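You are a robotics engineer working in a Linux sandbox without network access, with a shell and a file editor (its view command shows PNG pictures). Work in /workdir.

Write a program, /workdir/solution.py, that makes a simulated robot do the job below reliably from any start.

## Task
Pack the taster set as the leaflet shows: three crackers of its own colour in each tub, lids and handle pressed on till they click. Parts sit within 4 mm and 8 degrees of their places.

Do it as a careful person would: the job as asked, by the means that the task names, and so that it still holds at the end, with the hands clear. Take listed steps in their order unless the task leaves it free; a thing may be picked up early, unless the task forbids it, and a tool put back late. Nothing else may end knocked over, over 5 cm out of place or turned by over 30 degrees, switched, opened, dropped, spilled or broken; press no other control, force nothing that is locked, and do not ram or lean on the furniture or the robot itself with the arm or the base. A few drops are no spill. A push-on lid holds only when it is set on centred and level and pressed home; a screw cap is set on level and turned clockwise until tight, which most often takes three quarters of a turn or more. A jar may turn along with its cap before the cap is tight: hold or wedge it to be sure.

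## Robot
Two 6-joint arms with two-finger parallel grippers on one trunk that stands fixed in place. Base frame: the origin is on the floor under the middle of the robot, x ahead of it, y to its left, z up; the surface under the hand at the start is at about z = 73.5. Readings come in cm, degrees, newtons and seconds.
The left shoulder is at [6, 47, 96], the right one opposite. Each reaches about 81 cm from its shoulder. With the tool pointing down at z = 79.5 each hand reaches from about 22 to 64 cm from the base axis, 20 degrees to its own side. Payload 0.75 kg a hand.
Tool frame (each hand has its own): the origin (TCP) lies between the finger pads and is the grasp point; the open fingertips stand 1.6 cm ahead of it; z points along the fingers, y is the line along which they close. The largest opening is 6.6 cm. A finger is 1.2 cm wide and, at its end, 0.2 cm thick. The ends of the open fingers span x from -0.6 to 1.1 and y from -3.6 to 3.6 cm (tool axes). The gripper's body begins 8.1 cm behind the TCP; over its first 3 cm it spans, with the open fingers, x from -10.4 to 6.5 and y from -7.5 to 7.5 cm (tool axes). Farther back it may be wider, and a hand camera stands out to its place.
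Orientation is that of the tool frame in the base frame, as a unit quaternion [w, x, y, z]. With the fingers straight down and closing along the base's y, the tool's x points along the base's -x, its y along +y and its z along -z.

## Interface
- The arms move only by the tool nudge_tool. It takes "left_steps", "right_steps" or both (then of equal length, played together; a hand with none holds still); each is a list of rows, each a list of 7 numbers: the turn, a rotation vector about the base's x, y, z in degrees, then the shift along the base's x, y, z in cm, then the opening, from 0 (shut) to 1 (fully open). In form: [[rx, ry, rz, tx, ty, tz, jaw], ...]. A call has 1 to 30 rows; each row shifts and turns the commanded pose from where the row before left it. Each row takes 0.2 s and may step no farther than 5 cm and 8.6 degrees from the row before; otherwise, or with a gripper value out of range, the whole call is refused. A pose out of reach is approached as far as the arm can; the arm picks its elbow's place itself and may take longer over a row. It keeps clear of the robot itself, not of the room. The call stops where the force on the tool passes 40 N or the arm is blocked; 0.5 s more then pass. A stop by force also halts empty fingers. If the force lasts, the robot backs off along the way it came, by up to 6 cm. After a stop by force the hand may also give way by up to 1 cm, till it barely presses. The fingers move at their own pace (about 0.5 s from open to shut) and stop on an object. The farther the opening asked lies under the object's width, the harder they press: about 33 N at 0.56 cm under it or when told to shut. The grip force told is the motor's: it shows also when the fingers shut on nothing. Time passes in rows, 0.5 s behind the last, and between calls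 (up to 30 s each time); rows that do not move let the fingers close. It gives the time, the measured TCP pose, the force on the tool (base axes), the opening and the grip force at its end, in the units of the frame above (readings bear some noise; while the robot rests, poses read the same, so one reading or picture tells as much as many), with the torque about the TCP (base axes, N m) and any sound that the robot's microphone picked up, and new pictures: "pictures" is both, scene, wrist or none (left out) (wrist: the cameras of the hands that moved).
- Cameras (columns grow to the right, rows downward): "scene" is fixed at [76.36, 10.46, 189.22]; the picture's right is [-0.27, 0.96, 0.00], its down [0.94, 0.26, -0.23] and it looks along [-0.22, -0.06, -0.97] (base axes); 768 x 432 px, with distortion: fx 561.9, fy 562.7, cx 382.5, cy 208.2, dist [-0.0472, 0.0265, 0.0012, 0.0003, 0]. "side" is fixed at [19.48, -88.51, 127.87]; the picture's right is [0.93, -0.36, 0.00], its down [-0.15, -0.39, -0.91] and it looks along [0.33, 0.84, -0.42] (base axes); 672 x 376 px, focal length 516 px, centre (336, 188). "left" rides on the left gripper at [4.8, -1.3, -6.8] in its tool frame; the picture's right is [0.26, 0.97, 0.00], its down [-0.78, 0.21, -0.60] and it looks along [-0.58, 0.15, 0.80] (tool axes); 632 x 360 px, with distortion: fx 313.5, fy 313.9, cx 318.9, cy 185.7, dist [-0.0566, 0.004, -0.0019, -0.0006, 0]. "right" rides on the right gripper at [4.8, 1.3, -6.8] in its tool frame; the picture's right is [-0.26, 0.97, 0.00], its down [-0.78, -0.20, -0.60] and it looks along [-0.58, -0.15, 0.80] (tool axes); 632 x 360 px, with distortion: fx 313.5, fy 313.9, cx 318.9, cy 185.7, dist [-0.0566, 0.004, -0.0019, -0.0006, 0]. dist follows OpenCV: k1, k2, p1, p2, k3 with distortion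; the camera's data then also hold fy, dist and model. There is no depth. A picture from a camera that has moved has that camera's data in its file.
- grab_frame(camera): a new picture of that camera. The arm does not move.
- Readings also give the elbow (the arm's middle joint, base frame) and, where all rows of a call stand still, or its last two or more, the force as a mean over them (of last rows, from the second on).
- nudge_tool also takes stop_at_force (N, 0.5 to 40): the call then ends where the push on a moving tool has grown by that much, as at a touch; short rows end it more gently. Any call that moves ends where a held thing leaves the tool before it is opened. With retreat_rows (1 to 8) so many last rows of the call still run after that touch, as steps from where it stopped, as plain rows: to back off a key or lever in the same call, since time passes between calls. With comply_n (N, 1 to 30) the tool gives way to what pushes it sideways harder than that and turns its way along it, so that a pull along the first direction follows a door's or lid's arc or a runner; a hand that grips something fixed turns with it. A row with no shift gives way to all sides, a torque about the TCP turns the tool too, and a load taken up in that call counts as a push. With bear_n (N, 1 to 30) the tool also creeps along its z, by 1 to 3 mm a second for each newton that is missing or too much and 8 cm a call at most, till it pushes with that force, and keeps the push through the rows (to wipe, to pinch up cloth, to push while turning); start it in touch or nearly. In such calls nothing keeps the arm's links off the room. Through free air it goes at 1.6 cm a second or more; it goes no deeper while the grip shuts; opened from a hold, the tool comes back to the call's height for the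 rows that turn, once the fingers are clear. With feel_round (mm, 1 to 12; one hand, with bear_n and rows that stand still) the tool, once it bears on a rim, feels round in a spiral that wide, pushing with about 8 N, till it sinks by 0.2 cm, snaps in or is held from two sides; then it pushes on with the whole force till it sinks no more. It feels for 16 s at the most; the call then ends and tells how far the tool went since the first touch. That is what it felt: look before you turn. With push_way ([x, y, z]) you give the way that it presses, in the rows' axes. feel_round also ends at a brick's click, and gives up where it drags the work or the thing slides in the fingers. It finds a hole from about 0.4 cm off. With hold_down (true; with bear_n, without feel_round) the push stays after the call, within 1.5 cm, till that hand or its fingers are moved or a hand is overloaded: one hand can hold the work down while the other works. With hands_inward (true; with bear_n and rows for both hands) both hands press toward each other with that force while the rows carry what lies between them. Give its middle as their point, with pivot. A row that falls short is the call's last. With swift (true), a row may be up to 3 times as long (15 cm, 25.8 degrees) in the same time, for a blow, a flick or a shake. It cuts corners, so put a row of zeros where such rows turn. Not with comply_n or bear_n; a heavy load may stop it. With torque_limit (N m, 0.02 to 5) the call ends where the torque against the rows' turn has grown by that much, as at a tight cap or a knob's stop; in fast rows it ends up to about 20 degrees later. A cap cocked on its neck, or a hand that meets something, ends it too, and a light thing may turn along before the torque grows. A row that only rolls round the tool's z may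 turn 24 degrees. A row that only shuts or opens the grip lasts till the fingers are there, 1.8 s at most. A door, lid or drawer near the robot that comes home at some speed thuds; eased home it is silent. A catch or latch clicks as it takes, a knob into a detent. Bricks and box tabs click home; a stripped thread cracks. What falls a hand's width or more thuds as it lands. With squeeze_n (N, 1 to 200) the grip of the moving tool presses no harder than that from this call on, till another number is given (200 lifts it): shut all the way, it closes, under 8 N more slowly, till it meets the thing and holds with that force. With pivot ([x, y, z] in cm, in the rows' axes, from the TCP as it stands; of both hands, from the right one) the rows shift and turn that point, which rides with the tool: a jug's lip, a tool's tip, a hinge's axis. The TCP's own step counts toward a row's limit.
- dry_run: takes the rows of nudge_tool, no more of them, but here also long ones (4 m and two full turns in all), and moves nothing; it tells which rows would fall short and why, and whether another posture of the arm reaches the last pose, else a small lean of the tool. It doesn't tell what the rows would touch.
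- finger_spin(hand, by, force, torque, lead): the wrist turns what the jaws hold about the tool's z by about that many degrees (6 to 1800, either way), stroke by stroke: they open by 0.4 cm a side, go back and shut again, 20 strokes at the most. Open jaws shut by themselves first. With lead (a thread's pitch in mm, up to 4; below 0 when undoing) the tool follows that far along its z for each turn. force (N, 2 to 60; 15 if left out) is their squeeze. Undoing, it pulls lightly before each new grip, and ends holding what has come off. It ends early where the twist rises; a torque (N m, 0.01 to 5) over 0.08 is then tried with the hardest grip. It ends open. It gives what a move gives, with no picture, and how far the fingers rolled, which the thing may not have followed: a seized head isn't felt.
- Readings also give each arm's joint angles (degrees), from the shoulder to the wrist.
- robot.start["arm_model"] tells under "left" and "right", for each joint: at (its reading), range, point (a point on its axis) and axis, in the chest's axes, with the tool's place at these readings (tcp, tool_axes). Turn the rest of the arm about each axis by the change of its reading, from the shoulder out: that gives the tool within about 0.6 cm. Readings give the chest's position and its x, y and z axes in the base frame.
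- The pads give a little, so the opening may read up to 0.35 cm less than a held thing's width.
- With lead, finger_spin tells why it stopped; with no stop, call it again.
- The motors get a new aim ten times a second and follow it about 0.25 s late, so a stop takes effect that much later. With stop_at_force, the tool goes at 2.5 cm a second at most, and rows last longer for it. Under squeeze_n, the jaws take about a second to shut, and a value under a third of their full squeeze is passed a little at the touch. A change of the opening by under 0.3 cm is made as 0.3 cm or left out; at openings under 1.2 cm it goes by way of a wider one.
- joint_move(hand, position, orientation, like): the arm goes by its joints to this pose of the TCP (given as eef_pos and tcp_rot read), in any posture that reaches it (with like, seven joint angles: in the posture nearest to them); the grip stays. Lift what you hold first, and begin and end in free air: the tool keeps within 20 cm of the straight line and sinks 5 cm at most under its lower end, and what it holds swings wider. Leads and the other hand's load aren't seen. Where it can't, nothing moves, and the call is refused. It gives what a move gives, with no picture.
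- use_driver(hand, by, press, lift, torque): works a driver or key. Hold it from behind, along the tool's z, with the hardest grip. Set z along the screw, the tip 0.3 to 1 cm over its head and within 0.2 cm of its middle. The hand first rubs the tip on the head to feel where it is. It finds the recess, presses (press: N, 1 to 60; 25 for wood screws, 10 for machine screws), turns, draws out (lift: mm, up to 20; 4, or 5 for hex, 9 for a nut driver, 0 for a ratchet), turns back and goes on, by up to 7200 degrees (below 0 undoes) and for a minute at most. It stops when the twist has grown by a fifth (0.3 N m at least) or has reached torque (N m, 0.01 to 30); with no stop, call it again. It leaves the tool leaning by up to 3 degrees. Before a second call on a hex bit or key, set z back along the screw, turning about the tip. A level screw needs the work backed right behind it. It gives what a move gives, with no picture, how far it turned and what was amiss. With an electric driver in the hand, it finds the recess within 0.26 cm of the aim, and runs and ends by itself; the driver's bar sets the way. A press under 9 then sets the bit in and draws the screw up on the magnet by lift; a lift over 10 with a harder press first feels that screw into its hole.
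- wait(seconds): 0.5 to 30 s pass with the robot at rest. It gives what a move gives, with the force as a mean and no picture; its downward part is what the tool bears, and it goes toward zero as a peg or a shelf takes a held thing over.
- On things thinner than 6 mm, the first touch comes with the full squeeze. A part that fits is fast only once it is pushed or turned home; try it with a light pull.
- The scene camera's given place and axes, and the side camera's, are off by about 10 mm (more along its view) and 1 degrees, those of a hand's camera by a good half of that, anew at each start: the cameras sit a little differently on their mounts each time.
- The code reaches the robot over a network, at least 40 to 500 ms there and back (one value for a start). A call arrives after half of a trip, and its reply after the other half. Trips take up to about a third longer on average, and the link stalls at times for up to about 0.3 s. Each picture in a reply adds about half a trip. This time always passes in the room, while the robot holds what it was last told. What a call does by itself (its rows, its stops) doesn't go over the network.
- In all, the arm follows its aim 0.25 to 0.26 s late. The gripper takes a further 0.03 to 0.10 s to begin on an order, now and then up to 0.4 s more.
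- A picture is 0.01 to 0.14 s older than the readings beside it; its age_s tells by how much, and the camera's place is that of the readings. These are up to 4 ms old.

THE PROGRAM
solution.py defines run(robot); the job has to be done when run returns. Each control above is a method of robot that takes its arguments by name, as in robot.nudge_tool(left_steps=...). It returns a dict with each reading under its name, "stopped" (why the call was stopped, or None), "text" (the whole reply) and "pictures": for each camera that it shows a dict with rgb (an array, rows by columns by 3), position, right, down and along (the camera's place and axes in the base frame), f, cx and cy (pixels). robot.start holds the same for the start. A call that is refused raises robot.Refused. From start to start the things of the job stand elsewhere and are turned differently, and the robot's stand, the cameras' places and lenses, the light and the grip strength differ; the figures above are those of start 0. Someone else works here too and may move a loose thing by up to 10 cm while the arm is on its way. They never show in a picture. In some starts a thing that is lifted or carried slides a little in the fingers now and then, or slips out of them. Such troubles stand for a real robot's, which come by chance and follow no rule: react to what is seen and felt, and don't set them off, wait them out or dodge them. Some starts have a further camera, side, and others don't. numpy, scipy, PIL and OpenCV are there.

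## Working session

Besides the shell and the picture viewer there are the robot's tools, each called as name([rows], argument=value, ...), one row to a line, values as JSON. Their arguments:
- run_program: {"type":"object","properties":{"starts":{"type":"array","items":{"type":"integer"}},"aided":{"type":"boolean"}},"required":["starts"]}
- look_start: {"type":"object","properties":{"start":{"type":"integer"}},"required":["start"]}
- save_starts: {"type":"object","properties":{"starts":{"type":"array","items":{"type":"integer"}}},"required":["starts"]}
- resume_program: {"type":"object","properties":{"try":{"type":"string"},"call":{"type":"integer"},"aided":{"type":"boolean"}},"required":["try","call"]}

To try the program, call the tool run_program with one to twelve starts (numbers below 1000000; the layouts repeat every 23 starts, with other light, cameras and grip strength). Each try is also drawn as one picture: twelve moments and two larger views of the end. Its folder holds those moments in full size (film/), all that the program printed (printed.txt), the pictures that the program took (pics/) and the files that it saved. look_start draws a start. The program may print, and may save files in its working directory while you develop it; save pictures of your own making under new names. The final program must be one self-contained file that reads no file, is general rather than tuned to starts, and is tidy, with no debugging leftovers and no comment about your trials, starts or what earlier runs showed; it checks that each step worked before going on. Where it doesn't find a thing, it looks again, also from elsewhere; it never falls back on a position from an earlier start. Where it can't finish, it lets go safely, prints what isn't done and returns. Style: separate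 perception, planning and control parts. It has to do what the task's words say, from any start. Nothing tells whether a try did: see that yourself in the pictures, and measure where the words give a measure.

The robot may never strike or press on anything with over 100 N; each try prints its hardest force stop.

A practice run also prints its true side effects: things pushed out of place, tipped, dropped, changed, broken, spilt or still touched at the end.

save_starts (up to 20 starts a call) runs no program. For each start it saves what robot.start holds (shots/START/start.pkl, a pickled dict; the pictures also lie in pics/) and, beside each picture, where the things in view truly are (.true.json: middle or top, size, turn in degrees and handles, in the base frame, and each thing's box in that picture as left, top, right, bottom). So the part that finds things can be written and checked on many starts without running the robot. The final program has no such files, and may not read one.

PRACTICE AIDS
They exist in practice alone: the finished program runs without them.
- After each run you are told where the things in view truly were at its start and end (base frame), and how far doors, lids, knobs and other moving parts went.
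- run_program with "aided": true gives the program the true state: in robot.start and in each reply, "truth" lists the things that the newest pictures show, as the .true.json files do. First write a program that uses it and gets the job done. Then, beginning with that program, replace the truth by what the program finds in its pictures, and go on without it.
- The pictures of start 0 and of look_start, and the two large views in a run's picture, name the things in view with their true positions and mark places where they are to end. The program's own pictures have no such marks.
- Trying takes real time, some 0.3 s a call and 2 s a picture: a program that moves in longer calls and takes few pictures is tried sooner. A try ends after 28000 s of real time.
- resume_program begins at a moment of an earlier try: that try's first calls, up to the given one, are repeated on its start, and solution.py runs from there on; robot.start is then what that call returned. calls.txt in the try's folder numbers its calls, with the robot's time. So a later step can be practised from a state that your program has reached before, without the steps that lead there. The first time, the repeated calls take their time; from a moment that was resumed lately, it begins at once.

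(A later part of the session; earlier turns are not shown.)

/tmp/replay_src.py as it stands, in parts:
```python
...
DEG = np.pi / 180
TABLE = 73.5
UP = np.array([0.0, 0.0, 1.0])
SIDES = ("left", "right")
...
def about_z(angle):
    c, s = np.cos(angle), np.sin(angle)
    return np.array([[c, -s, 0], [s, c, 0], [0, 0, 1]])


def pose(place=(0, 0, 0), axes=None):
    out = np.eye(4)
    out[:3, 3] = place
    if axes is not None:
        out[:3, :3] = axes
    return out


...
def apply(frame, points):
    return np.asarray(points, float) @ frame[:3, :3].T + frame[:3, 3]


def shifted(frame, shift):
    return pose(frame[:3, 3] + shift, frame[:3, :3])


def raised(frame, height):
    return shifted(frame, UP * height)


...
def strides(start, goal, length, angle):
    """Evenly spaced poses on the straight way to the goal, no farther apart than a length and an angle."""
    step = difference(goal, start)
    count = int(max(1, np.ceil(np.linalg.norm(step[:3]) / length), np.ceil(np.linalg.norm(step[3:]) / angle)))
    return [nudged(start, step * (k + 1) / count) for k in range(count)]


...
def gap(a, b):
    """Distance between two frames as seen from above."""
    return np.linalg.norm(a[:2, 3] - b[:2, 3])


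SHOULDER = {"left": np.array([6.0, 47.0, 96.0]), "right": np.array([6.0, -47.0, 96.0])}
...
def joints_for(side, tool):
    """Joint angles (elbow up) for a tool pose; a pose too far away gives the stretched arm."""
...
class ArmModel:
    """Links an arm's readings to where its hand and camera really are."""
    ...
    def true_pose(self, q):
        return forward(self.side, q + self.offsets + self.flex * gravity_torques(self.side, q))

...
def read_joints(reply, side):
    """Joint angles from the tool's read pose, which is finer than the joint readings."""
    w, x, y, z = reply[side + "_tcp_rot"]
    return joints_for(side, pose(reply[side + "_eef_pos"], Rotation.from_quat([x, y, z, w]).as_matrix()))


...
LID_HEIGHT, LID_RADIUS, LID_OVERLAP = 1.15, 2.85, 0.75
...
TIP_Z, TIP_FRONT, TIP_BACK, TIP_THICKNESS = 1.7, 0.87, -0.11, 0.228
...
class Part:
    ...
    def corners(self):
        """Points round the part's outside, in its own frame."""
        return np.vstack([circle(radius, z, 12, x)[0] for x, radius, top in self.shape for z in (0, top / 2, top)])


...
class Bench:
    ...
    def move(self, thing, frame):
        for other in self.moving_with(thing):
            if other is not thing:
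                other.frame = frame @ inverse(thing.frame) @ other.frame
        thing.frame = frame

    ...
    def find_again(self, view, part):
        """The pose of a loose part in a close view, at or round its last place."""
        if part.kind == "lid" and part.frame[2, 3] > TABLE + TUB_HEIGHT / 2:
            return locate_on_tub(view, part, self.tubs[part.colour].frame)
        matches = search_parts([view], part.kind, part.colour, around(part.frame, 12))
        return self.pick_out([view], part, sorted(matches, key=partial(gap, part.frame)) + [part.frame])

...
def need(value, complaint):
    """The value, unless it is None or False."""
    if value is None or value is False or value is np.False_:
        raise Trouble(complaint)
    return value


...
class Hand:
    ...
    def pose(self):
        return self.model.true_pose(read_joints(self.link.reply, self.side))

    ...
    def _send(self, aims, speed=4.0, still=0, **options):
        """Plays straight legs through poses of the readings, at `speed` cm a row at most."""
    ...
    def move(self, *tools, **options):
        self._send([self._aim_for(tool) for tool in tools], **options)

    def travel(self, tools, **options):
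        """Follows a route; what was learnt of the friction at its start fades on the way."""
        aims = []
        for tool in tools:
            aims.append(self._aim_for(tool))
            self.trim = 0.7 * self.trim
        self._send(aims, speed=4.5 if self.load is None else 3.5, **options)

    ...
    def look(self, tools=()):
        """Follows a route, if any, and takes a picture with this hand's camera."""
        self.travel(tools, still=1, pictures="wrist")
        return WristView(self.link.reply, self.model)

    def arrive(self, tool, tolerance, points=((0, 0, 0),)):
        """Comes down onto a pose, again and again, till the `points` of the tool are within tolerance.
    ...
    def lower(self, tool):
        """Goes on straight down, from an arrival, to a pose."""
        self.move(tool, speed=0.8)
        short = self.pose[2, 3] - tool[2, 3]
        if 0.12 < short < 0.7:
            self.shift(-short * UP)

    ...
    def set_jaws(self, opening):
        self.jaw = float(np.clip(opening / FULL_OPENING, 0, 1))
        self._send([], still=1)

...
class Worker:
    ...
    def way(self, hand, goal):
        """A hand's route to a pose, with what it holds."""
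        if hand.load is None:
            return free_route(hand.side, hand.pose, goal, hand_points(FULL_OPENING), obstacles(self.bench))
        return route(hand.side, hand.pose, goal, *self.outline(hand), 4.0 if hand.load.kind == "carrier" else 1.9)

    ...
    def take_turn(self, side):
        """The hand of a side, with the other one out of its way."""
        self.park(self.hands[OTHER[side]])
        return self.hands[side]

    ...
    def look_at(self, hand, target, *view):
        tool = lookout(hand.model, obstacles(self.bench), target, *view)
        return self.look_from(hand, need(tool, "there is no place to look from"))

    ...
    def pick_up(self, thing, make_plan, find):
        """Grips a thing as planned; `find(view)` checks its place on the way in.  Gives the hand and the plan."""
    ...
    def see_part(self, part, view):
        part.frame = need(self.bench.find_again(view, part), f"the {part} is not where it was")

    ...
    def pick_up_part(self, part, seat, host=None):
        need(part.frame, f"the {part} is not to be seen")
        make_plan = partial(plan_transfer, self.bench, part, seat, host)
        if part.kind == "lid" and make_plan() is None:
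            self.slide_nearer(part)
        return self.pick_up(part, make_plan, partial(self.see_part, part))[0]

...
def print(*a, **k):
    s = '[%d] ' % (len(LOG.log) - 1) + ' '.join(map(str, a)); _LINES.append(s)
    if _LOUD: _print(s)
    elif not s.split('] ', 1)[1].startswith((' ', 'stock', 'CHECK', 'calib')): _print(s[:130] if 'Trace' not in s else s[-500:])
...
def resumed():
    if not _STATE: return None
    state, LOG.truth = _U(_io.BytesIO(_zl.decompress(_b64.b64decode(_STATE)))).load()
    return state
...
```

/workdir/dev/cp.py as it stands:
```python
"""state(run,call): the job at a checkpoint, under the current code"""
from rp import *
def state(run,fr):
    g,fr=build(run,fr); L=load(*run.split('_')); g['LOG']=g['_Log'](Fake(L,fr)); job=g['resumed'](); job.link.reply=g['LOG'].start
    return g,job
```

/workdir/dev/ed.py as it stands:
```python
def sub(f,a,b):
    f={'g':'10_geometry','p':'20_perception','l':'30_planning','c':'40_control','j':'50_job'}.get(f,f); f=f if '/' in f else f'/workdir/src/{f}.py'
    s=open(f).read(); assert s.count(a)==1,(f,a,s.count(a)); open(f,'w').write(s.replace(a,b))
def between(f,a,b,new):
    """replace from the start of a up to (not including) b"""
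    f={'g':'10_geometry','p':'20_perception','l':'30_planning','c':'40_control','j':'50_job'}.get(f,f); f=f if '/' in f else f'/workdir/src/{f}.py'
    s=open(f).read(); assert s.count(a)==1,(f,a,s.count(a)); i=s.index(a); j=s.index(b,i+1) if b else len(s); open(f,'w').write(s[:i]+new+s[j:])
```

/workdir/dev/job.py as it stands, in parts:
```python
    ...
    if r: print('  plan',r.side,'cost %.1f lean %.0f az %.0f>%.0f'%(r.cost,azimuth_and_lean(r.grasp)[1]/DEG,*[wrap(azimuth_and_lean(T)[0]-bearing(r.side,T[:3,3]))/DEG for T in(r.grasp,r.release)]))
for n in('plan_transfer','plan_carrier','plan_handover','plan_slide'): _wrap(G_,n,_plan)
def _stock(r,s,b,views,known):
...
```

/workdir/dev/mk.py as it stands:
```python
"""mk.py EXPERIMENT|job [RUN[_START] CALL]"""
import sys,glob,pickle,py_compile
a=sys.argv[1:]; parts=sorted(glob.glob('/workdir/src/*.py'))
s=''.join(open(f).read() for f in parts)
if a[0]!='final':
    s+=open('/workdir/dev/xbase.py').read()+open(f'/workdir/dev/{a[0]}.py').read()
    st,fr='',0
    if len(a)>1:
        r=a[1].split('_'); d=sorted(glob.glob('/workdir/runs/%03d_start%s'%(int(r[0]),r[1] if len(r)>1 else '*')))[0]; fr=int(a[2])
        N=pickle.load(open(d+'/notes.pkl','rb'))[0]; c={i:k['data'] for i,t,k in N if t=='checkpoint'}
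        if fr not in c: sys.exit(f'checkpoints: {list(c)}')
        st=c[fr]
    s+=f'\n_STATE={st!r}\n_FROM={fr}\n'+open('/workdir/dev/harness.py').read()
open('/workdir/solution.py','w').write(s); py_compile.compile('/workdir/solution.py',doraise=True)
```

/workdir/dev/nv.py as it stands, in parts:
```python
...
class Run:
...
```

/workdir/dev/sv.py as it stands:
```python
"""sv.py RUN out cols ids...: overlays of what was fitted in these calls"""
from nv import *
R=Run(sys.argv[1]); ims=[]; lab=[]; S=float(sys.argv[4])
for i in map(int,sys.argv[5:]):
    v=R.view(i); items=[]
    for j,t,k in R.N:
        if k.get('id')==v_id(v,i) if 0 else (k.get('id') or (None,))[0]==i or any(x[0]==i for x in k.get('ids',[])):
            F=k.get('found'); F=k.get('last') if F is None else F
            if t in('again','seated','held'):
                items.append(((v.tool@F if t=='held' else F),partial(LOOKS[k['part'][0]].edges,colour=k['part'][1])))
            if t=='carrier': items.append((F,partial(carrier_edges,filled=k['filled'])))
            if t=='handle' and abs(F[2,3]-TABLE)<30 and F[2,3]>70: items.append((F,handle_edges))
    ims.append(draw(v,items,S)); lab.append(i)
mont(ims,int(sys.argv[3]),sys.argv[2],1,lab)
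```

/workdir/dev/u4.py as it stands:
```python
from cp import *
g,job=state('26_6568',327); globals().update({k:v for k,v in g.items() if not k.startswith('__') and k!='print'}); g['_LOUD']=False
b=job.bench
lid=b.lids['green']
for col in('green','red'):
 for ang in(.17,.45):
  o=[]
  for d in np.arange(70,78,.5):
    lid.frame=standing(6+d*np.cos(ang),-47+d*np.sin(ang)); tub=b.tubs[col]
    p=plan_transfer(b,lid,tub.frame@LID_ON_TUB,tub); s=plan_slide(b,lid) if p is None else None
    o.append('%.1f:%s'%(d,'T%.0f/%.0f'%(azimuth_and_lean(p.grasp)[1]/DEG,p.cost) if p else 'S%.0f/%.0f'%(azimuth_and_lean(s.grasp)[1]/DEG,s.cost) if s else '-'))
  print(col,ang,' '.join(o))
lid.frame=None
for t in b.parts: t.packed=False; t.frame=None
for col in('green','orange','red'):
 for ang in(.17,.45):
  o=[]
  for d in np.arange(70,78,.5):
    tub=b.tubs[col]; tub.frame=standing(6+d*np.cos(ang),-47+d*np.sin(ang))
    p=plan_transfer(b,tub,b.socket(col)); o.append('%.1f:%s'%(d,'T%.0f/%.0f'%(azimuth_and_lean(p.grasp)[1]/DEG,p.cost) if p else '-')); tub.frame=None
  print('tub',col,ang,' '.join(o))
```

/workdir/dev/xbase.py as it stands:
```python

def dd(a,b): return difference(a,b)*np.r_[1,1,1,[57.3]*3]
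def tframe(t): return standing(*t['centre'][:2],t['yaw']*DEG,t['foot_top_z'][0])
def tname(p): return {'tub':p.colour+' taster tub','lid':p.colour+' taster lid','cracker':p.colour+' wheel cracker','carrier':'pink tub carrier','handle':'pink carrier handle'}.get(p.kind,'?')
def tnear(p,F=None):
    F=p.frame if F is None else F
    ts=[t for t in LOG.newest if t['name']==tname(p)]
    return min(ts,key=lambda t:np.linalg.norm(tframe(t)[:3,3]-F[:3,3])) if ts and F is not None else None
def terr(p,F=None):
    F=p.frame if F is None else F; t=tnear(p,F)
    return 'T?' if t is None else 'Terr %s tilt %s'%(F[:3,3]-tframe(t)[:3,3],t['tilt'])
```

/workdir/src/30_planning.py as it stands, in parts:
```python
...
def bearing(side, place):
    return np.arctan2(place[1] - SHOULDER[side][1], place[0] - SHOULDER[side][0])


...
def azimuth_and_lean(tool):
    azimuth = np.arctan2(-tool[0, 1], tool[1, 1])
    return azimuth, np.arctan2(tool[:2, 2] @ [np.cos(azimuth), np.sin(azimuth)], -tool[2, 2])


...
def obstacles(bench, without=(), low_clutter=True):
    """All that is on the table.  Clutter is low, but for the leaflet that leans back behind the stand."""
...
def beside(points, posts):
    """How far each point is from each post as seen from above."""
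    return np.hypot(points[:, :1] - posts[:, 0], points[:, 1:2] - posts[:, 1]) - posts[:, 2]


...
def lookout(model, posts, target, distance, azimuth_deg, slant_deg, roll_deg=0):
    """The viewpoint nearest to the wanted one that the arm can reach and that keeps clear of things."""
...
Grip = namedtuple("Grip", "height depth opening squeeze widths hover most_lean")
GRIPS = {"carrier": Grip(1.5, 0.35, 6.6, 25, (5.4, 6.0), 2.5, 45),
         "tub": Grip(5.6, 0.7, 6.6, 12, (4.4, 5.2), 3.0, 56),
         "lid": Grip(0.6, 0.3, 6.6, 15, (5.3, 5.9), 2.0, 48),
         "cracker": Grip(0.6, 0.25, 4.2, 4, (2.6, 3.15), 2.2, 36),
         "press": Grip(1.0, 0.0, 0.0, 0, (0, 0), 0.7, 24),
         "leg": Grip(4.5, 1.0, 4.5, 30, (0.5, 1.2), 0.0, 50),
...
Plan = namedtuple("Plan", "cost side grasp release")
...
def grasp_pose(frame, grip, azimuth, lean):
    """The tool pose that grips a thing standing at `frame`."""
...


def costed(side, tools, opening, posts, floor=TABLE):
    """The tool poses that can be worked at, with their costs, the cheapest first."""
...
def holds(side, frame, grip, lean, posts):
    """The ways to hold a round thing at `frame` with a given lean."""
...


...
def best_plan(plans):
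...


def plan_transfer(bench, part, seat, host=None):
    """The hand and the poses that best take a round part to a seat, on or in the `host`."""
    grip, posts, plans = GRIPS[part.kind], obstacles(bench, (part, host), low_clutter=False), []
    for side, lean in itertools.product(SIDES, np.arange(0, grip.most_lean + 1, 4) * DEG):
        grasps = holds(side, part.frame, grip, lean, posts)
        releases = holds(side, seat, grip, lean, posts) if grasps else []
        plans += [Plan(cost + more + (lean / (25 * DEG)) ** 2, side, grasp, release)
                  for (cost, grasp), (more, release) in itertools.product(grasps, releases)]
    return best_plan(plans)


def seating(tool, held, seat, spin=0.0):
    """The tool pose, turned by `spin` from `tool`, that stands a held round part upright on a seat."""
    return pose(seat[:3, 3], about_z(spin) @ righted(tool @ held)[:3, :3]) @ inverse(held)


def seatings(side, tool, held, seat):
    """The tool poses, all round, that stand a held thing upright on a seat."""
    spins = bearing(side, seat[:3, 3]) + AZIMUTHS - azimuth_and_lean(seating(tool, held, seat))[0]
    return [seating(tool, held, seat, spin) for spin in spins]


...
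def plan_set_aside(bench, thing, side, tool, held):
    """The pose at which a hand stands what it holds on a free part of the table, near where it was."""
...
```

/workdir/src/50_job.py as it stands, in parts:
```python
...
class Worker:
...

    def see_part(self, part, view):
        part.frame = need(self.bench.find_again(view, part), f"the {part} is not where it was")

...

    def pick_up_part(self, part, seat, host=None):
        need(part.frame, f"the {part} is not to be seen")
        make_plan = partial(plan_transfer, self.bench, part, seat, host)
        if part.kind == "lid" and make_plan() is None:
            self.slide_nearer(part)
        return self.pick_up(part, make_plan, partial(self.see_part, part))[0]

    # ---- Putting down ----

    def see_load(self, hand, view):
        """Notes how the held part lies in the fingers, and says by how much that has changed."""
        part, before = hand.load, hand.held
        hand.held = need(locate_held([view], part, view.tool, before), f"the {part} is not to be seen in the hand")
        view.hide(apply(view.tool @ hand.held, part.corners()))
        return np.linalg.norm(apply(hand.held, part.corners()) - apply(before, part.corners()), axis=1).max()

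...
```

```bash
cd /workdir/dev && python - <<'EOF'
from ed import *
between('l','def plan_slide(','def plan_set_aside(','''def nearer_side(frame):
    return min(SIDES, key=lambda side: gap(frame, pose(SHOULDER[side])))


def plan_slide(bench, lid, side):
    """How shut fingertips best get onto the near half of a lid's top, and where they slide it to."""
    grip, posts, plans = GRIPS["press"], obstacles(bench, [lid], low_clutter=False), []
    inward = -about_z(bearing(side, lid.frame[:3, 3]))[:, 0]
    for near, aside, lean in itertools.product((1.0, 1.4, 1.8, 2.2), (0, -30, 30), range(36, 53, 2)):
        spot, slide = shifted(lid.frame, near * inward + (LID_HEIGHT - grip.height) * UP), 6 * about_z(aside * DEG) @ inward
        if beside(apply(shifted(lid.frame, slide), lid.corners()), posts).min() > 1:
            plans += [Plan(cost + more + 8 * near ** 2 + (aside / 15) ** 2, side, tool, end)
                      for cost, tool in holds(side, spot, grip, lean * DEG, posts)
                      for more, end in costed(side, [shifted(tool, slide)], grip.opening, posts)]
    return min(plans, key=first, default=None)


''')
between('j','''        plan = need(plan_slide(self.bench, lid), f"the {lid} is out of reach")''','        hand.arrive(raised(plan.grasp, 1.2)','''        hand = self.take_turn(nearer_side(lid.frame))
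        hand.jaw = 1.0
        self.see_part(lid, self.look_at(hand, lid.frame[:3, 3], 14, 0, 30))
        plan = need(plan_slide(self.bench, lid, hand.side), f"the {lid} is out of reach")
        hand.jaw = 0.0
        hand.travel(self.way(hand, raised(plan.grasp, 3)))
''')
EOF
cat > u5.py <<'EOF'
from cp import *
g,job=state('27_6568',347); globals().update({k:v for k,v in g.items() if not k.startswith('__') and k!='print'}); g['_LOUD']=False
b=job.bench; lid=b.lids['green']; m=job.hands['right'].model
for d in (72,74,76,78):
  for w in ((14,0,30),(14,0,20),(12,0,36),(14,0,42)):
    t=np.array([6+d*np.cos(.17),-47+d*np.sin(.17),TABLE]); T=lookout(m,obstacles(b),t,*w)
    if T is None: print(d,w,None); continue
    eye=(T@m.mount)[:3,3]; print(d,w,eye-t,azimuth_and_lean(T)[1]/DEG,joints_for('right',T)/DEG)
EOF
python u5.py
```

```text
72 (14, 0, 30) [-16.94  -0.24  14.04] 24.017575604232228 [10.74 50.53 58.09 -0.55 47.37  1.28]
72 (14, 0, 20) [-16.94  -0.24  14.04] 24.017575604232228 [10.74 50.53 58.09 -0.55 47.37  1.28]
72 (12, 0, 36) [-16.63  -0.43  11.1 ] 30.01757560423223 [10.5  50.67 63.98 -0.66 35.33  1.2 ]
72 (14, 0, 42) [-14.61  -0.33  10.5 ] 28.017575604232228 [10.23 57.08 52.35 -0.34 42.56  0.68]
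74 (14, 0, 30) [-21.55  -0.31  17.87] 24.01757560423223 [11.56 41.79 67.03 -1.01 47.18  2.35]
74 (14, 0, 20) [-21.55  -0.31  17.87] 24.01757560423223 [11.56 41.79 67.03 -1.01 47.18  2.35]
74 (12, 0, 36) [-16.63  -0.43  11.1 ] 30.01757560423223 [10.48 55.33 54.71 -0.57 39.95  1.08]
74 (14, 0, 42) [-17.86  -0.4   12.84] 28.017575604232228 [10.73 51.89 57.92 -0.69 42.18  1.39]
76 (14, 0, 30) [-21.55  -0.31  17.87] 24.017575604232228 [11.49 46.37 58.43 -0.92 51.19  2.18]
76 (14, 0, 20) [-21.55  -0.31  17.87] 24.017575604232228 [11.49 46.37 58.43 -0.92 51.19  2.18]
76 (12, 0, 36) [-21.62  -0.56  14.44] 30.017575604232224 [11.29 45.63 66.9  -1.27 37.47  2.35]
76 (14, 0, 42) [-20.93  -0.2   18.6 ] 22.017575604232224 [11.46 48.83 52.37 -0.77 56.79  2.02]
78 (14, 0, 30) [-21.55  -0.31  17.87] 24.017575604232228 [11.43 51.85 48.   -0.83 56.15  2.01]
78 (14, 0, 20) [-21.55  -0.31  17.87] 24.017575604232228 [11.43 51.85 48.   -0.83 56.15  2.01]
78 (12, 0, 36) [-21.62  -0.56  14.44] 30.01757560423223 [11.23 50.13 58.2  -1.12 41.66  2.13]
78 (14, 0, 42) [-19.45  -0.67  10.25] 36.01757560423223 [10.72 55.83 55.86 -1.08 32.3   1.71]
```

```bash
cd /workdir/dev && python mk.py job 27_6568 347
```

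```text
(no output)
```

resume_program(try="027_start6568", call=347, aided=true)

```text
start 6568: the program ran to its end; ended at 815 s after 74 calls; force stops 0; side effects: none; picture: runs/028_start6568/film.png
truly, at the start (base frame, cm): pink tub carrier middle [48.0, 7.1, 74.7], turned 166.0 degrees; green taster tub middle [48.0, -27.0, 77.1], turned -109.0 degrees; green wheel cracker middle [54.1, 40.5, 74.7], turned -139.0 degrees; green wheel cracker middle [58.7, 28.4, 74.7], turned 133.0 degrees; green wheel cracker middle [65.5, 45.0, 74.7], turned -95.0 degrees; orange taster tub middle [49.3, -42.6, 77.1], turned -132.0 degrees; orange wheel cracker middle [53.4, 29.1, 74.7], turned -103.0 degrees; orange wheel cracker middle [60.2, 45.4, 74.7], turned 80.0 degrees; orange wheel cracker middle [64.6, 33.8, 74.7], turned 63.0 degrees; red taster tub middle [45.2, -11.8, 77.1], turned 145.0 degrees; red wheel cracker middle [54.5, 45.6, 74.7], turned 77.0 degrees; red wheel cracker middle [59.2, 34.4, 74.7], turned -21.0 degrees; red wheel cracker middle [64.9, 39.1, 74.7], turned 166.0 degrees; green taster lid middle [71.9, -32.0, 74.1], turned 122.0 degrees; orange taster lid middle [57.4, -6.8, 74.1], turned 162.0 degrees; red taster lid middle [66.4, -18.7, 74.1], turned -160.0 degrees
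truly, at the end (base frame, cm): pink tub carrier middle [28.6, 2.5, 74.7], turned 89.0 degrees; green taster tub middle [28.6, -4.6, 77.8], turned -72.0 degrees; green wheel cracker middle [28.4, -3.6, 76.8], turned -172.0 degrees; green wheel cracker middle [28.7, -5.4, 75.8], turned -49.0 degrees; green wheel cracker middle [28.0, -5.2, 78.2], turned -158.0 degrees; orange taster tub middle [28.5, 2.6, 77.8], turned -72.0 degrees; orange wheel cracker middle [28.5, 2.5, 75.4], turned -142.0 degrees; orange wheel cracker middle [28.1, 2.2, 77.1], turned 2.0 degrees; red taster tub middle [28.9, 9.7, 77.8], turned 173.0 degrees; red wheel cracker middle [29.0, 9.8, 75.4], turned -101.0 degrees; red wheel cracker middle [28.6, 10.2, 77.1], turned 179.0 degrees; green taster lid middle [79.6, -34.6, 74.1], turned 123.0 degrees; orange taster lid middle [28.5, 2.6, 81.2], turned -171.0 degrees; red taster lid middle [28.9, 9.7, 81.2], turned -118.0 degrees; pink carrier handle middle [66.2, 5.9, 80.2], turned -90.0 degrees; white wheel cracker middle [53.4, 34.5, 74.7], turned 39.0 degrees
[353] Packing the green lid: there is no way to move the green lid.
[377] Packing the green lid: there is no way to move the green lid.
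[401] Packing the green lid: there is no way to move the green lid.
[421] Not done. Not packed: green lid, pink handle.
[421] real s 138 cpu 11
```

```bash
cd /workdir && cut -c1-200 runs/028_start6568/dbg.txt | head -12; cd dev; cat > u6.py <<'EOF'
from nv import *
import sys
R=Run(sys.argv[1]); side=sys.argv[2]
k=[k for i,t,k in R.N if t=='view' and k['id'][1]==side][-1]; m=ArmModel(side); m.offsets,m.flex,m.mount=k['offsets'],k['flex'],k['mount']
print(m.offsets/DEG,m.flex/DEG)
for i in range(int(sys.argv[3]),int(sys.argv[4])):
    n,kk,r=R.L[i]; T=m.true_pose(read_joints(r,side))
    print(i,n,len(kk.get(side+'_steps',[])),'tip',apply(T,(TIP_FRONT,0,TIP_Z)),'q',r[side+'_joint angles'],'F',r[side+'_force'],'w',r[side+'_gripper_width'],r['stopped'],[ (t['name'],t['centre'],t['tilt']) for t in r.get('truth') or [] if 'lid' in t['name']])
EOF
python u6.py 28_6568 right 348 356; python sv.py 28_6568 ../v/a.png 2 1.2 348
```

```text
[347] CHECKPOINT green lid
[348]   find green lid [-0.15  0.02  0.12] (72 1.00) Terr [0.62 1.12 0.09] tilt 0
[348]   plan right cost 49.7 lean 52 az 12>12
[352]   plan right cost 5.2 lean 36 az -0>73
[353]   find green lid [ 5.95  0.94 -0.06] (72 1.00) Terr [0.66 1.   0.03] tilt 0
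[353] Packing the green lid: there is no way to move the green lid.
[371]   carrier [-0.08  0.1  -0.04  0.15  0.47  0.  ] (97 0.99) Terr [ 0.12  0.4  -0.04] tilt 0
[371]   on tub green lid [-0.83  0.46 -0.11  0.36  0.99 -0.  ] False (23 0.38) Terr [-51.68  30.83   7.01] tilt 0
[371]   on tub green lid [-0.43  0.4  -0.04 -0.06  0.28 -0.  ] False (32 0.44) Terr [-51.29  30.77   7.08] tilt 0
[371]   seated green tub [ 0.32 -0.08  0.04 -0.33 -0.22 -0.  ] True (176 1.00) Terr [0.36 0.19 0.04] tilt 0
[371] stock green lid ([80.3, -33.6], 1.4) stand (array([66. ,  6.8]), 92)
[371]   IN [('gtu', [0.1, -0.1, 4.3], 0), ('gcr', [1.1, 0.1, 3.3], 92), ('gcr', [-0.7, -0.2, 2.3], 129), ('gcr', [-0.5, 0.5, 4.7], 49)]
[ 0.77 -0.53 -0.    0.07 -2.25 -2.55] [0.   0.03 0.04 0.2  0.14 0.  ]
348 nudge_tool 22 tip [ 67.1  -34.32  84.61] q [11.1, 45.5, 0.0, 60.4, -0.9, 52.4, 4.8] F [-15.5, -4.2, 2.4] w 6.59 None [('green taster lid', [79.5, -34.7, 74.1], 0), ('orange taster lid', [28.5, 2.6, 81.2], 0), ('red taster lid', [28.9, 9.7, 81.2], 0)]
349 nudge_tool 6 tip [ 78.3  -34.11  77.24] q [5.9, 65.6, 0.0, 47.9, 38.7, 21.6, -44.3] F [-14.9, 0.1, 6.4] w 3.0 None [('green taster lid', [79.5, -34.7, 74.1], 0), ('orange taster lid', [28.5, 2.6, 81.2], 0), ('red taster lid', [28.9, 9.7, 81.2], 0)]
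350 nudge_tool 5 tip [ 78.21 -34.03  75.54] q [5.9, 67.7, 0.0, 47.0, 40.9, 21.0, -46.5] F [-16.1, 0.1, 5.6] w 0.0 None [('green taster lid', [79.5, -34.7, 74.1], 0), ('orange taster lid', [28.5, 2.6, 81.2], 0), ('red taster lid', [28.9, 9.7, 81.2], 0)]
351 nudge_tool 16 tip [ 72.2  -34.96  73.72] q [5.7, 57.4, 0.0, 73.4, 97.7, 14.7, -105.6] F [13.5, 1.9, -10.3] w 0.0 None [('green taster lid', [79.5, -34.7, 74.1], 0), ('orange taster lid', [28.5, 2.6, 81.2], 0), ('red taster lid', [28.9, 9.7, 81.2], 0)]
352 nudge_tool 1 tip [ 72.13 -35.04  76.82] q [5.6, 53.2, 0.0, 74.8, 83.3, 14.9, -90.5] F [11.9, 1.1, -10.6] w 0.0 None [('green taster lid', [79.5, -34.7, 74.1], 0), ('orange taster lid', [28.5, 2.6, 81.2], 0), ('red taster lid', [28.9, 9.7, 81.2], 0)]
353 nudge_tool 5 tip [ 68.49 -35.53  78.08] q [9.7, 47.6, 0.0, 74.1, -0.4, 25.0, 3.1] F [1.8, 0.6, -7.1] w 6.59 None [('green taster lid', [79.5, -34.7, 74.1], 0), ('orange taster lid', [28.5, 2.6, 81.2], 0), ('red taster lid', [28.9, 9.7, 81.2], 0)]
354 nudge_tool 3 tip [ 68.51 -35.56  80.99] q [9.7, 44.6, 0.0, 73.8, -0.4, 28.3, 3.0] F [1.8, 0.4, -7.6] w 6.59 None [('green taster lid', [79.5, -34.7, 74.1], 0), ('orange taster lid', [28.5, 2.6, 81.2], 0), ('red taster lid', [28.9, 9.7, 81.2], 0)]
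355 nudge_tool 17 tip [ 27.47 -36.41 101.15] q [25.7, -20.2, 0.0, 116.9, -0.3, 85.9, 2.6] F [6.9, 3.8, 2.4] w 6.59 None [('green taster lid', [79.5, -34.7, 74.1], 0), ('orange taster lid', [28.5, 2.6, 81.2], 0), ('red taster lid', [28.9, 9.7, 81.2], 0)]
```

```bash
cd /workdir/dev && cat > x13.py <<'EOF'

def run(robot):
    job=resumed(); job.link.reply=robot.start; b=job.bench; lid=b.lids['green']
    hand=job.take_turn('right'); hand.jaw=1.0
    job.see_part(lid,job.look_at(hand,lid.frame[:3,3],14,0,30))
    plan=plan_slide(b,lid,'right'); hand.jaw=0.0
    hand.travel(job.way(hand,raised(plan.grasp,3))); hand.arrive(raised(plan.grasp,1.2),.3)
    def rep(tag):
        r=job.link.reply; print(tag,apply(hand.pose,(TIP_FRONT,0,TIP_Z))-lid.frame[:3,3],r['right_joint angles'],r['right_force'],[(t['centre'],t['tilt']) for t in r.get('truth') or [] if t['name']=='green taster lid'])
    for h in (0.6,0,-.6,-1.2):
        hand.move(raised(plan.grasp,h),speed=.5,still=1,pictures='wrist'); rep(h)
    for s in strides(plan.grasp,plan.release,.75,1)[:5]:
        hand.move(raised(s,-1.2),speed=.5,still=1,pictures='wrist'); rep('drag')
    hand.move(raised(s,3),pictures='wrist'); rep('up')
EOF
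python mk.py x13 27_6568 347
```

```text
(no output)
```

resume_program(try="027_start6568", call=347, aided=true)

```text
start 6568: the program ran to its end; ended at 656 s after 13 calls; force stops 0; side effects: none; picture: runs/029_start6568/film.png
truly, at the start (base frame, cm): pink tub carrier middle [48.0, 7.1, 74.7], turned 166.0 degrees; green taster tub middle [48.0, -27.0, 77.1], turned -109.0 degrees; green wheel cracker middle [54.1, 40.5, 74.7], turned -139.0 degrees; green wheel cracker middle [58.7, 28.4, 74.7], turned 133.0 degrees; green wheel cracker middle [65.5, 45.0, 74.7], turned -95.0 degrees; orange taster tub middle [49.3, -42.6, 77.1], turned -132.0 degrees; orange wheel cracker middle [53.4, 29.1, 74.7], turned -103.0 degrees; orange wheel cracker middle [60.2, 45.4, 74.7], turned 80.0 degrees; orange wheel cracker middle [64.6, 33.8, 74.7], turned 63.0 degrees; red taster tub middle [45.2, -11.8, 77.1], turned 145.0 degrees; red wheel cracker middle [54.5, 45.6, 74.7], turned 77.0 degrees; red wheel cracker middle [59.2, 34.4, 74.7], turned -21.0 degrees; red wheel cracker middle [64.9, 39.1, 74.7], turned 166.0 degrees; green taster lid middle [71.9, -32.0, 74.1], turned 122.0 degrees; orange taster lid middle [57.4, -6.8, 74.1], turned 162.0 degrees; red taster lid middle [66.4, -18.7, 74.1], turned -160.0 degrees
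truly, at the end (base frame, cm): pink tub carrier middle [28.6, 2.5, 74.7], turned 89.0 degrees; green taster tub middle [28.6, -4.6, 77.8], turned -72.0 degrees; green wheel cracker middle [28.4, -3.6, 76.8], turned -172.0 degrees; green wheel cracker middle [28.7, -5.4, 75.8], turned -49.0 degrees; green wheel cracker middle [28.0, -5.2, 78.2], turned -158.0 degrees; orange taster tub middle [28.5, 2.6, 77.8], turned -72.0 degrees; orange wheel cracker middle [28.5, 2.5, 75.4], turned -142.0 degrees; orange wheel cracker middle [28.1, 2.2, 77.1], turned 2.0 degrees; red taster tub middle [28.9, 9.7, 77.8], turned 173.0 degrees; red wheel cracker middle [29.0, 9.8, 75.4], turned -101.0 degrees; red wheel cracker middle [28.6, 10.2, 77.1], turned 179.0 degrees; green taster lid middle [79.6, -34.6, 74.1], turned 123.0 degrees; orange taster lid middle [28.5, 2.6, 81.2], turned -171.0 degrees; red taster lid middle [28.9, 9.7, 81.2], turned -118.0 degrees; pink carrier handle middle [66.2, 5.9, 80.2], turned -90.0 degrees; white wheel cracker middle [53.4, 34.5, 74.7], turned 39.0 degrees
[351] 0.6 [-1.95 -0.46  1.4 ] [6.0, 68.4, 0.0, 46.7, 41.3, 20.7, -46.9] [-13.5, -0.5, 7.8] [([79.5, -34.7, 74.1], 0)]
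[352] 0 [-1.74 -0.43  1.31] [6.0, 68.9, 0.0, 45.9, 41.9, 20.5, -47.5] [-13.2, 0.8, 8.4] [([79.5, -34.7, 74.1], 0)]
[353] -0.6 [-1.49 -0.46  1.28] [6.0, 69.4, 0.0, 45.3, 42.6, 20.0, -48.2] [-12.3, -0.2, 10.7] [([79.5, -34.7, 74.1], 0)]
[354] -1.2 [-1.36 -0.46  1.31] [6.0, 69.6, 0.0, 45.3, 44.2, 19.4, -49.7] [-0.2, -0.3, 8.4] [([79.5, -34.7, 74.1], 0)]
[355] drag [-2.04 -0.49  1.3 ] [6.0, 67.7, 0.0, 49.4, 49.7, 18.0, -55.7] [14.8, 0.1, -2.2] [([79.5, -34.7, 74.1], 0)]
[356] drag [-2.6  -0.63  1.28] [6.0, 66.2, 0.0, 52.5, 53.8, 16.9, -60.0] [14.1, -0.5, -1.2] [([79.5, -34.7, 74.1], 0)]
[357] drag [-3.64 -0.77  0.16] [6.0, 65.4, 0.0, 55.9, 58.8, 16.1, -65.3] [16.2, 1.2, -8.7] [([79.6, -34.6, 74.1], 0)]
[358] drag [-4.22 -0.84  0.16] [5.9, 64.1, 0.0, 58.9, 66.1, 15.3, -72.7] [13.5, -0.1, -8.0] [([79.6, -34.6, 74.1], 0)]
[359] drag [-4.92 -0.93  0.17] [5.9, 62.7, 0.0, 62.0, 72.1, 14.8, -78.9] [14.2, 0.9, -8.3] [([79.6, -34.6, 74.1], 0)]
[360] up [-5.49 -0.85  3.47] [5.9, 57.4, 0.0, 65.1, 61.1, 16.3, -67.4] [13.6, 1.3, -10.6] [([79.6, -34.6, 74.1], 0)]
[360] real s 21 cpu 1
```

```bash
cd /workdir/dev && cat > x13.py <<'EOF'

def run(robot):
    job=resumed(); job.link.reply=robot.start; b=job.bench; lid=b.lids['green']
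    hand=job.take_turn('right'); hand.jaw=1.0
    job.see_part(lid,job.look_at(hand,lid.frame[:3,3],14,0,30))
    inward=-about_z(bearing('right',lid.frame[:3,3]))[:,0]
    for short in np.arange(0,3,.1):
        tools=[grasp_pose(shifted(lid.frame,inward*short),GRIPS['lid'],bearing('right',lid.frame[:3,3]),l*DEG) for l in range(44,55,2)]
        c=costed('right',tools,6.6,obstacles(b,[lid],False))
        if c: break
    grasp=c[0][1]; print('short',short,c[0][0],azimuth_and_lean(grasp)[1]/DEG)
    hand.travel(job.way(hand,raised(grasp,3))); hand.arrive(raised(grasp,1.2),.2)
    def rep(tag):
        r=job.link.reply; print(tag,apply(hand.pose,(TIP_BACK,0,TIP_Z))-lid.frame[:3,3],r['right_joint angles'],hand.opening,r['right_grasp_force'],[(t['centre'],t['tilt']) for t in r.get('truth') or [] if t['name']=='green taster lid'])
    job.see_part(lid,hand.look()); rep('hover')
    hand.lower(grasp); hand.look(); rep('low')
    hand.jaw=0.; hand._send([],still=1,squeeze_n=6); hand._send([],still=2,pictures='wrist'); rep('shut')
    for s in strides(grasp,shifted(grasp,4*inward),1,1):
        hand.move(raised(s,.1),speed=.5,still=1,pictures='wrist'); rep('drag')
    hand.set_jaws(6.6)
    hand.move(raised(s,3),pictures='wrist'); rep('up')
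EOF
python mk.py x13 27_6568 347
```

```text
(no output)
```

resume_program(try="027_start6568", call=347, aided=true)

```text
start 6568: the program ran to its end; ended at 663 s after 16 calls; force stops 0; side effects: none; picture: runs/030_start6568/film.png
truly, at the start (base frame, cm): pink tub carrier middle [48.0, 7.1, 74.7], turned 166.0 degrees; green taster tub middle [48.0, -27.0, 77.1], turned -109.0 degrees; green wheel cracker middle [54.1, 40.5, 74.7], turned -139.0 degrees; green wheel cracker middle [58.7, 28.4, 74.7], turned 133.0 degrees; green wheel cracker middle [65.5, 45.0, 74.7], turned -95.0 degrees; orange taster tub middle [49.3, -42.6, 77.1], turned -132.0 degrees; orange wheel cracker middle [53.4, 29.1, 74.7], turned -103.0 degrees; orange wheel cracker middle [60.2, 45.4, 74.7], turned 80.0 degrees; orange wheel cracker middle [64.6, 33.8, 74.7], turned 63.0 degrees; red taster tub middle [45.2, -11.8, 77.1], turned 145.0 degrees; red wheel cracker middle [54.5, 45.6, 74.7], turned 77.0 degrees; red wheel cracker middle [59.2, 34.4, 74.7], turned -21.0 degrees; red wheel cracker middle [64.9, 39.1, 74.7], turned 166.0 degrees; green taster lid middle [71.9, -32.0, 74.1], turned 122.0 degrees; orange taster lid middle [57.4, -6.8, 74.1], turned 162.0 degrees; red taster lid middle [66.4, -18.7, 74.1], turned -160.0 degrees
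truly, at the end (base frame, cm): pink tub carrier middle [28.6, 2.5, 74.7], turned 89.0 degrees; green taster tub middle [28.6, -4.6, 77.8], turned -72.0 degrees; green wheel cracker middle [28.4, -3.6, 76.8], turned -172.0 degrees; green wheel cracker middle [28.7, -5.4, 75.8], turned -49.0 degrees; green wheel cracker middle [28.0, -5.2, 78.2], turned -158.0 degrees; orange taster tub middle [28.5, 2.6, 77.8], turned -72.0 degrees; orange wheel cracker middle [28.5, 2.5, 75.4], turned -142.0 degrees; orange wheel cracker middle [28.1, 2.2, 77.1], turned 2.0 degrees; red taster tub middle [28.9, 9.7, 77.8], turned 173.0 degrees; red wheel cracker middle [29.0, 9.8, 75.4], turned -101.0 degrees; red wheel cracker middle [28.6, 10.2, 77.1], turned 179.0 degrees; green taster lid middle [81.1, -34.3, 74.1], turned 122.0 degrees; orange taster lid middle [28.5, 2.6, 81.2], turned -171.0 degrees; red taster lid middle [28.9, 9.7, 81.2], turned -118.0 degrees; pink carrier handle middle [66.2, 5.9, 80.2], turned -90.0 degrees; white wheel cracker middle [53.4, 34.5, 74.7], turned 39.0 degrees
[348] short 1.8 21.719314064349437 50.00000000000001
[352] hover [-1.43 -0.09  2.29] [9.6, 67.6, 0.0, 46.9, -0.4, 17.9, 2.8] 6.59 0.0 [([79.5, -34.7, 74.1], 0)]
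[355] low [-1.39 -0.12  1.05] [9.6, 69.3, 0.0, 45.8, -0.5, 17.1, 2.9] 6.59 0.0 [([79.5, -34.7, 74.1], 0)]
[357] shut [-1.18 -0.16  1.2 ] [9.4, 69.5, 0.0, 45.5, 0.1, 16.6, 2.1] 0.02 0.0 [([81.1, -34.3, 74.1], 0)]
[358] drag [-2.34 -0.36  0.89] [9.4, 66.9, 0.0, 51.3, 0.7, 14.1, 1.5] 0.02 0.0 [([81.1, -34.3, 74.1], 0)]
[359] drag [-3.36 -0.54  0.89] [9.4, 64.3, 0.0, 56.9, 1.4, 10.9, 0.7] 0.02 0.0 [([81.1, -34.3, 74.1], 0)]
[360] drag [-4.39 -0.84  0.9 ] [9.3, 62.2, 0.0, 61.5, 2.4, 8.6, -0.2] 0.02 0.1 [([81.1, -34.3, 74.1], 0)]
[361] drag [-5.33 -1.04  0.91] [9.3, 60.3, 0.0, 65.7, 2.2, 6.2, -0.1] 0.02 0.1 [([81.1, -34.3, 74.1], 0)]
[363] up [-5.49 -1.08  3.93] [9.3, 56.0, 0.0, 67.9, 1.6, 8.3, 0.7] 6.59 0.1 [([81.1, -34.3, 74.1], 0)]
[363] real s 23 cpu 1
```

```bash
cd /workdir/dev && python - <<'EOF'
from ed import *
between('l','def nearer_side(','def plan_set_aside(','')
between('l','def plan_transfer(','def seating(','''def plan_transfer(bench, part, seat, host=None):
    """The hand and the poses that best take a round part to a seat, on or in the `host`.

    A part at the very end of the reach is gripped a little short of its middle.
    """
    grip, posts = GRIPS[part.kind], obstacles(bench, (part, host), low_clutter=False)

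    def best_for(short):
        plans = []
        for side, lean in itertools.product(SIDES, np.arange(0, grip.most_lean + 1, 4) * DEG):
            spot = shifted(part.frame, -short * about_z(bearing(side, part.frame[:3, 3]))[:, 0])
            grasps = holds(side, spot, grip, lean, posts)
            releases = holds(side, seat, grip, lean, posts) if grasps else []
            plans += [Plan(cost + more + (lean / (25 * DEG)) ** 2, side, grasp, release)
                      for (cost, grasp), (more, release) in itertools.product(grasps, releases)]
        return best_plan(plans)

    return best_for(0) or best_for(part.radius / 3)


''')
between('j','    def see_part(','    # ---- Putting down','''    def pick_up_part(self, part, seat, host=None):
        def find(view):
            part.frame = need(self.bench.find_again(view, part), f"the {part} is not where it was")

        need(part.frame, f"the {part} is not to be seen")
        return self.pick_up(part, partial(plan_transfer, self.bench, part, seat, host), find)[0]

''')
sub('l','"lid": Grip(0.6, 0.3, 6.6, 15, (5.3, 5.9), 2.0, 48)','"lid": Grip(0.6, 0.3, 6.6, 15, (5.3, 5.9), 2.0, 52)')
sub('/workdir/dev/job.py',",'plan_slide')",")")
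EOF
sed -i 's/; s=plan_slide(b,lid) if p is None else None/; s=None/' u4.py; python u4.py; python mk.py job
```

```text
green 0.17 70.0:T40/6 70.5:T40/6 71.0:T44/7 71.5:T44/8 72.0:T48/10 72.5:T48/13 73.0:T48/22 73.5:T48/14 74.0:T48/23 74.5:- 75.0:- 75.5:- 76.0:- 76.5:- 77.0:- 77.5:-
green 0.45 70.0:T40/6 70.5:T40/6 71.0:T44/7 71.5:T44/8 72.0:T48/11 72.5:T48/17 73.0:T48/12 73.5:T48/18 74.0:- 74.5:- 75.0:- 75.5:- 76.0:- 76.5:- 77.0:- 77.5:-
red 0.17 70.0:T40/7 70.5:T40/7 71.0:T44/8 71.5:T44/9 72.0:T48/11 72.5:T48/15 73.0:T48/23 73.5:T48/16 74.0:T48/24 74.5:- 75.0:- 75.5:- 76.0:- 76.5:- 77.0:- 77.5:-
red 0.45 70.0:T40/7 70.5:T40/7 71.0:T44/8 71.5:T44/10 72.0:T48/13 72.5:T48/19 73.0:T48/13 73.5:T48/19 74.0:- 74.5:- 75.0:- 75.5:- 76.0:- 76.5:- 77.0:- 77.5:-
tub green 0.17 70.0:T40/6 70.5:T40/6 71.0:T44/7 71.5:T44/7 72.0:T44/7 72.5:T44/8 73.0:T48/8 73.5:T48/9 74.0:T52/10 74.5:T52/14 75.0:T56/17 75.5:T56/26 76.0:T56/19 76.5:T56/30 77.0:- 77.5:-
tub green 0.45 70.0:T40/6 70.5:T40/6 71.0:T44/7 71.5:T44/7 72.0:T44/8 72.5:T48/9 73.0:T48/10 73.5:T48/16 74.0:T48/11 74.5:T48/19 75.0:- 75.5:- 76.0:- 76.5:- 77.0:- 77.5:-
tub orange 0.17 70.0:T40/5 70.5:T40/6 71.0:T44/6 71.5:T44/6 72.0:T44/7 72.5:T44/7 73.0:T48/8 73.5:T48/9 74.0:T52/10 74.5:T52/13 75.0:T56/16 75.5:T56/26 76.0:T56/18 76.5:T56/30 77.0:- 77.5:-
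tub orange 0.45 70.0:T40/5 70.5:T40/6 71.0:T44/6 71.5:T44/7 72.0:T44/8 72.5:T48/9 73.0:T48/10 73.5:T52/13 74.0:T48/11 74.5:T52/14 75.0:- 75.5:- 76.0:- 76.5:- 77.0:- 77.5:-
tub red 0.17 70.0:T40/5 70.5:T40/5 71.0:T40/6 71.5:T40/6 72.0:T44/7 72.5:T44/7 73.0:T48/8 73.5:T48/9 74.0:T52/10 74.5:T52/13 75.0:T56/16 75.5:T56/26 76.0:T56/18 76.5:T56/30 77.0:- 77.5:-
tub red 0.45 70.0:T40/5 70.5:T40/5 71.0:T40/6 71.5:T44/7 72.0:T44/8 72.5:T48/9 73.0:T48/10 73.5:T52/13 74.0:T48/11 74.5:T52/14 75.0:- 75.5:- 76.0:- 76.5:- 77.0:- 77.5:-
```

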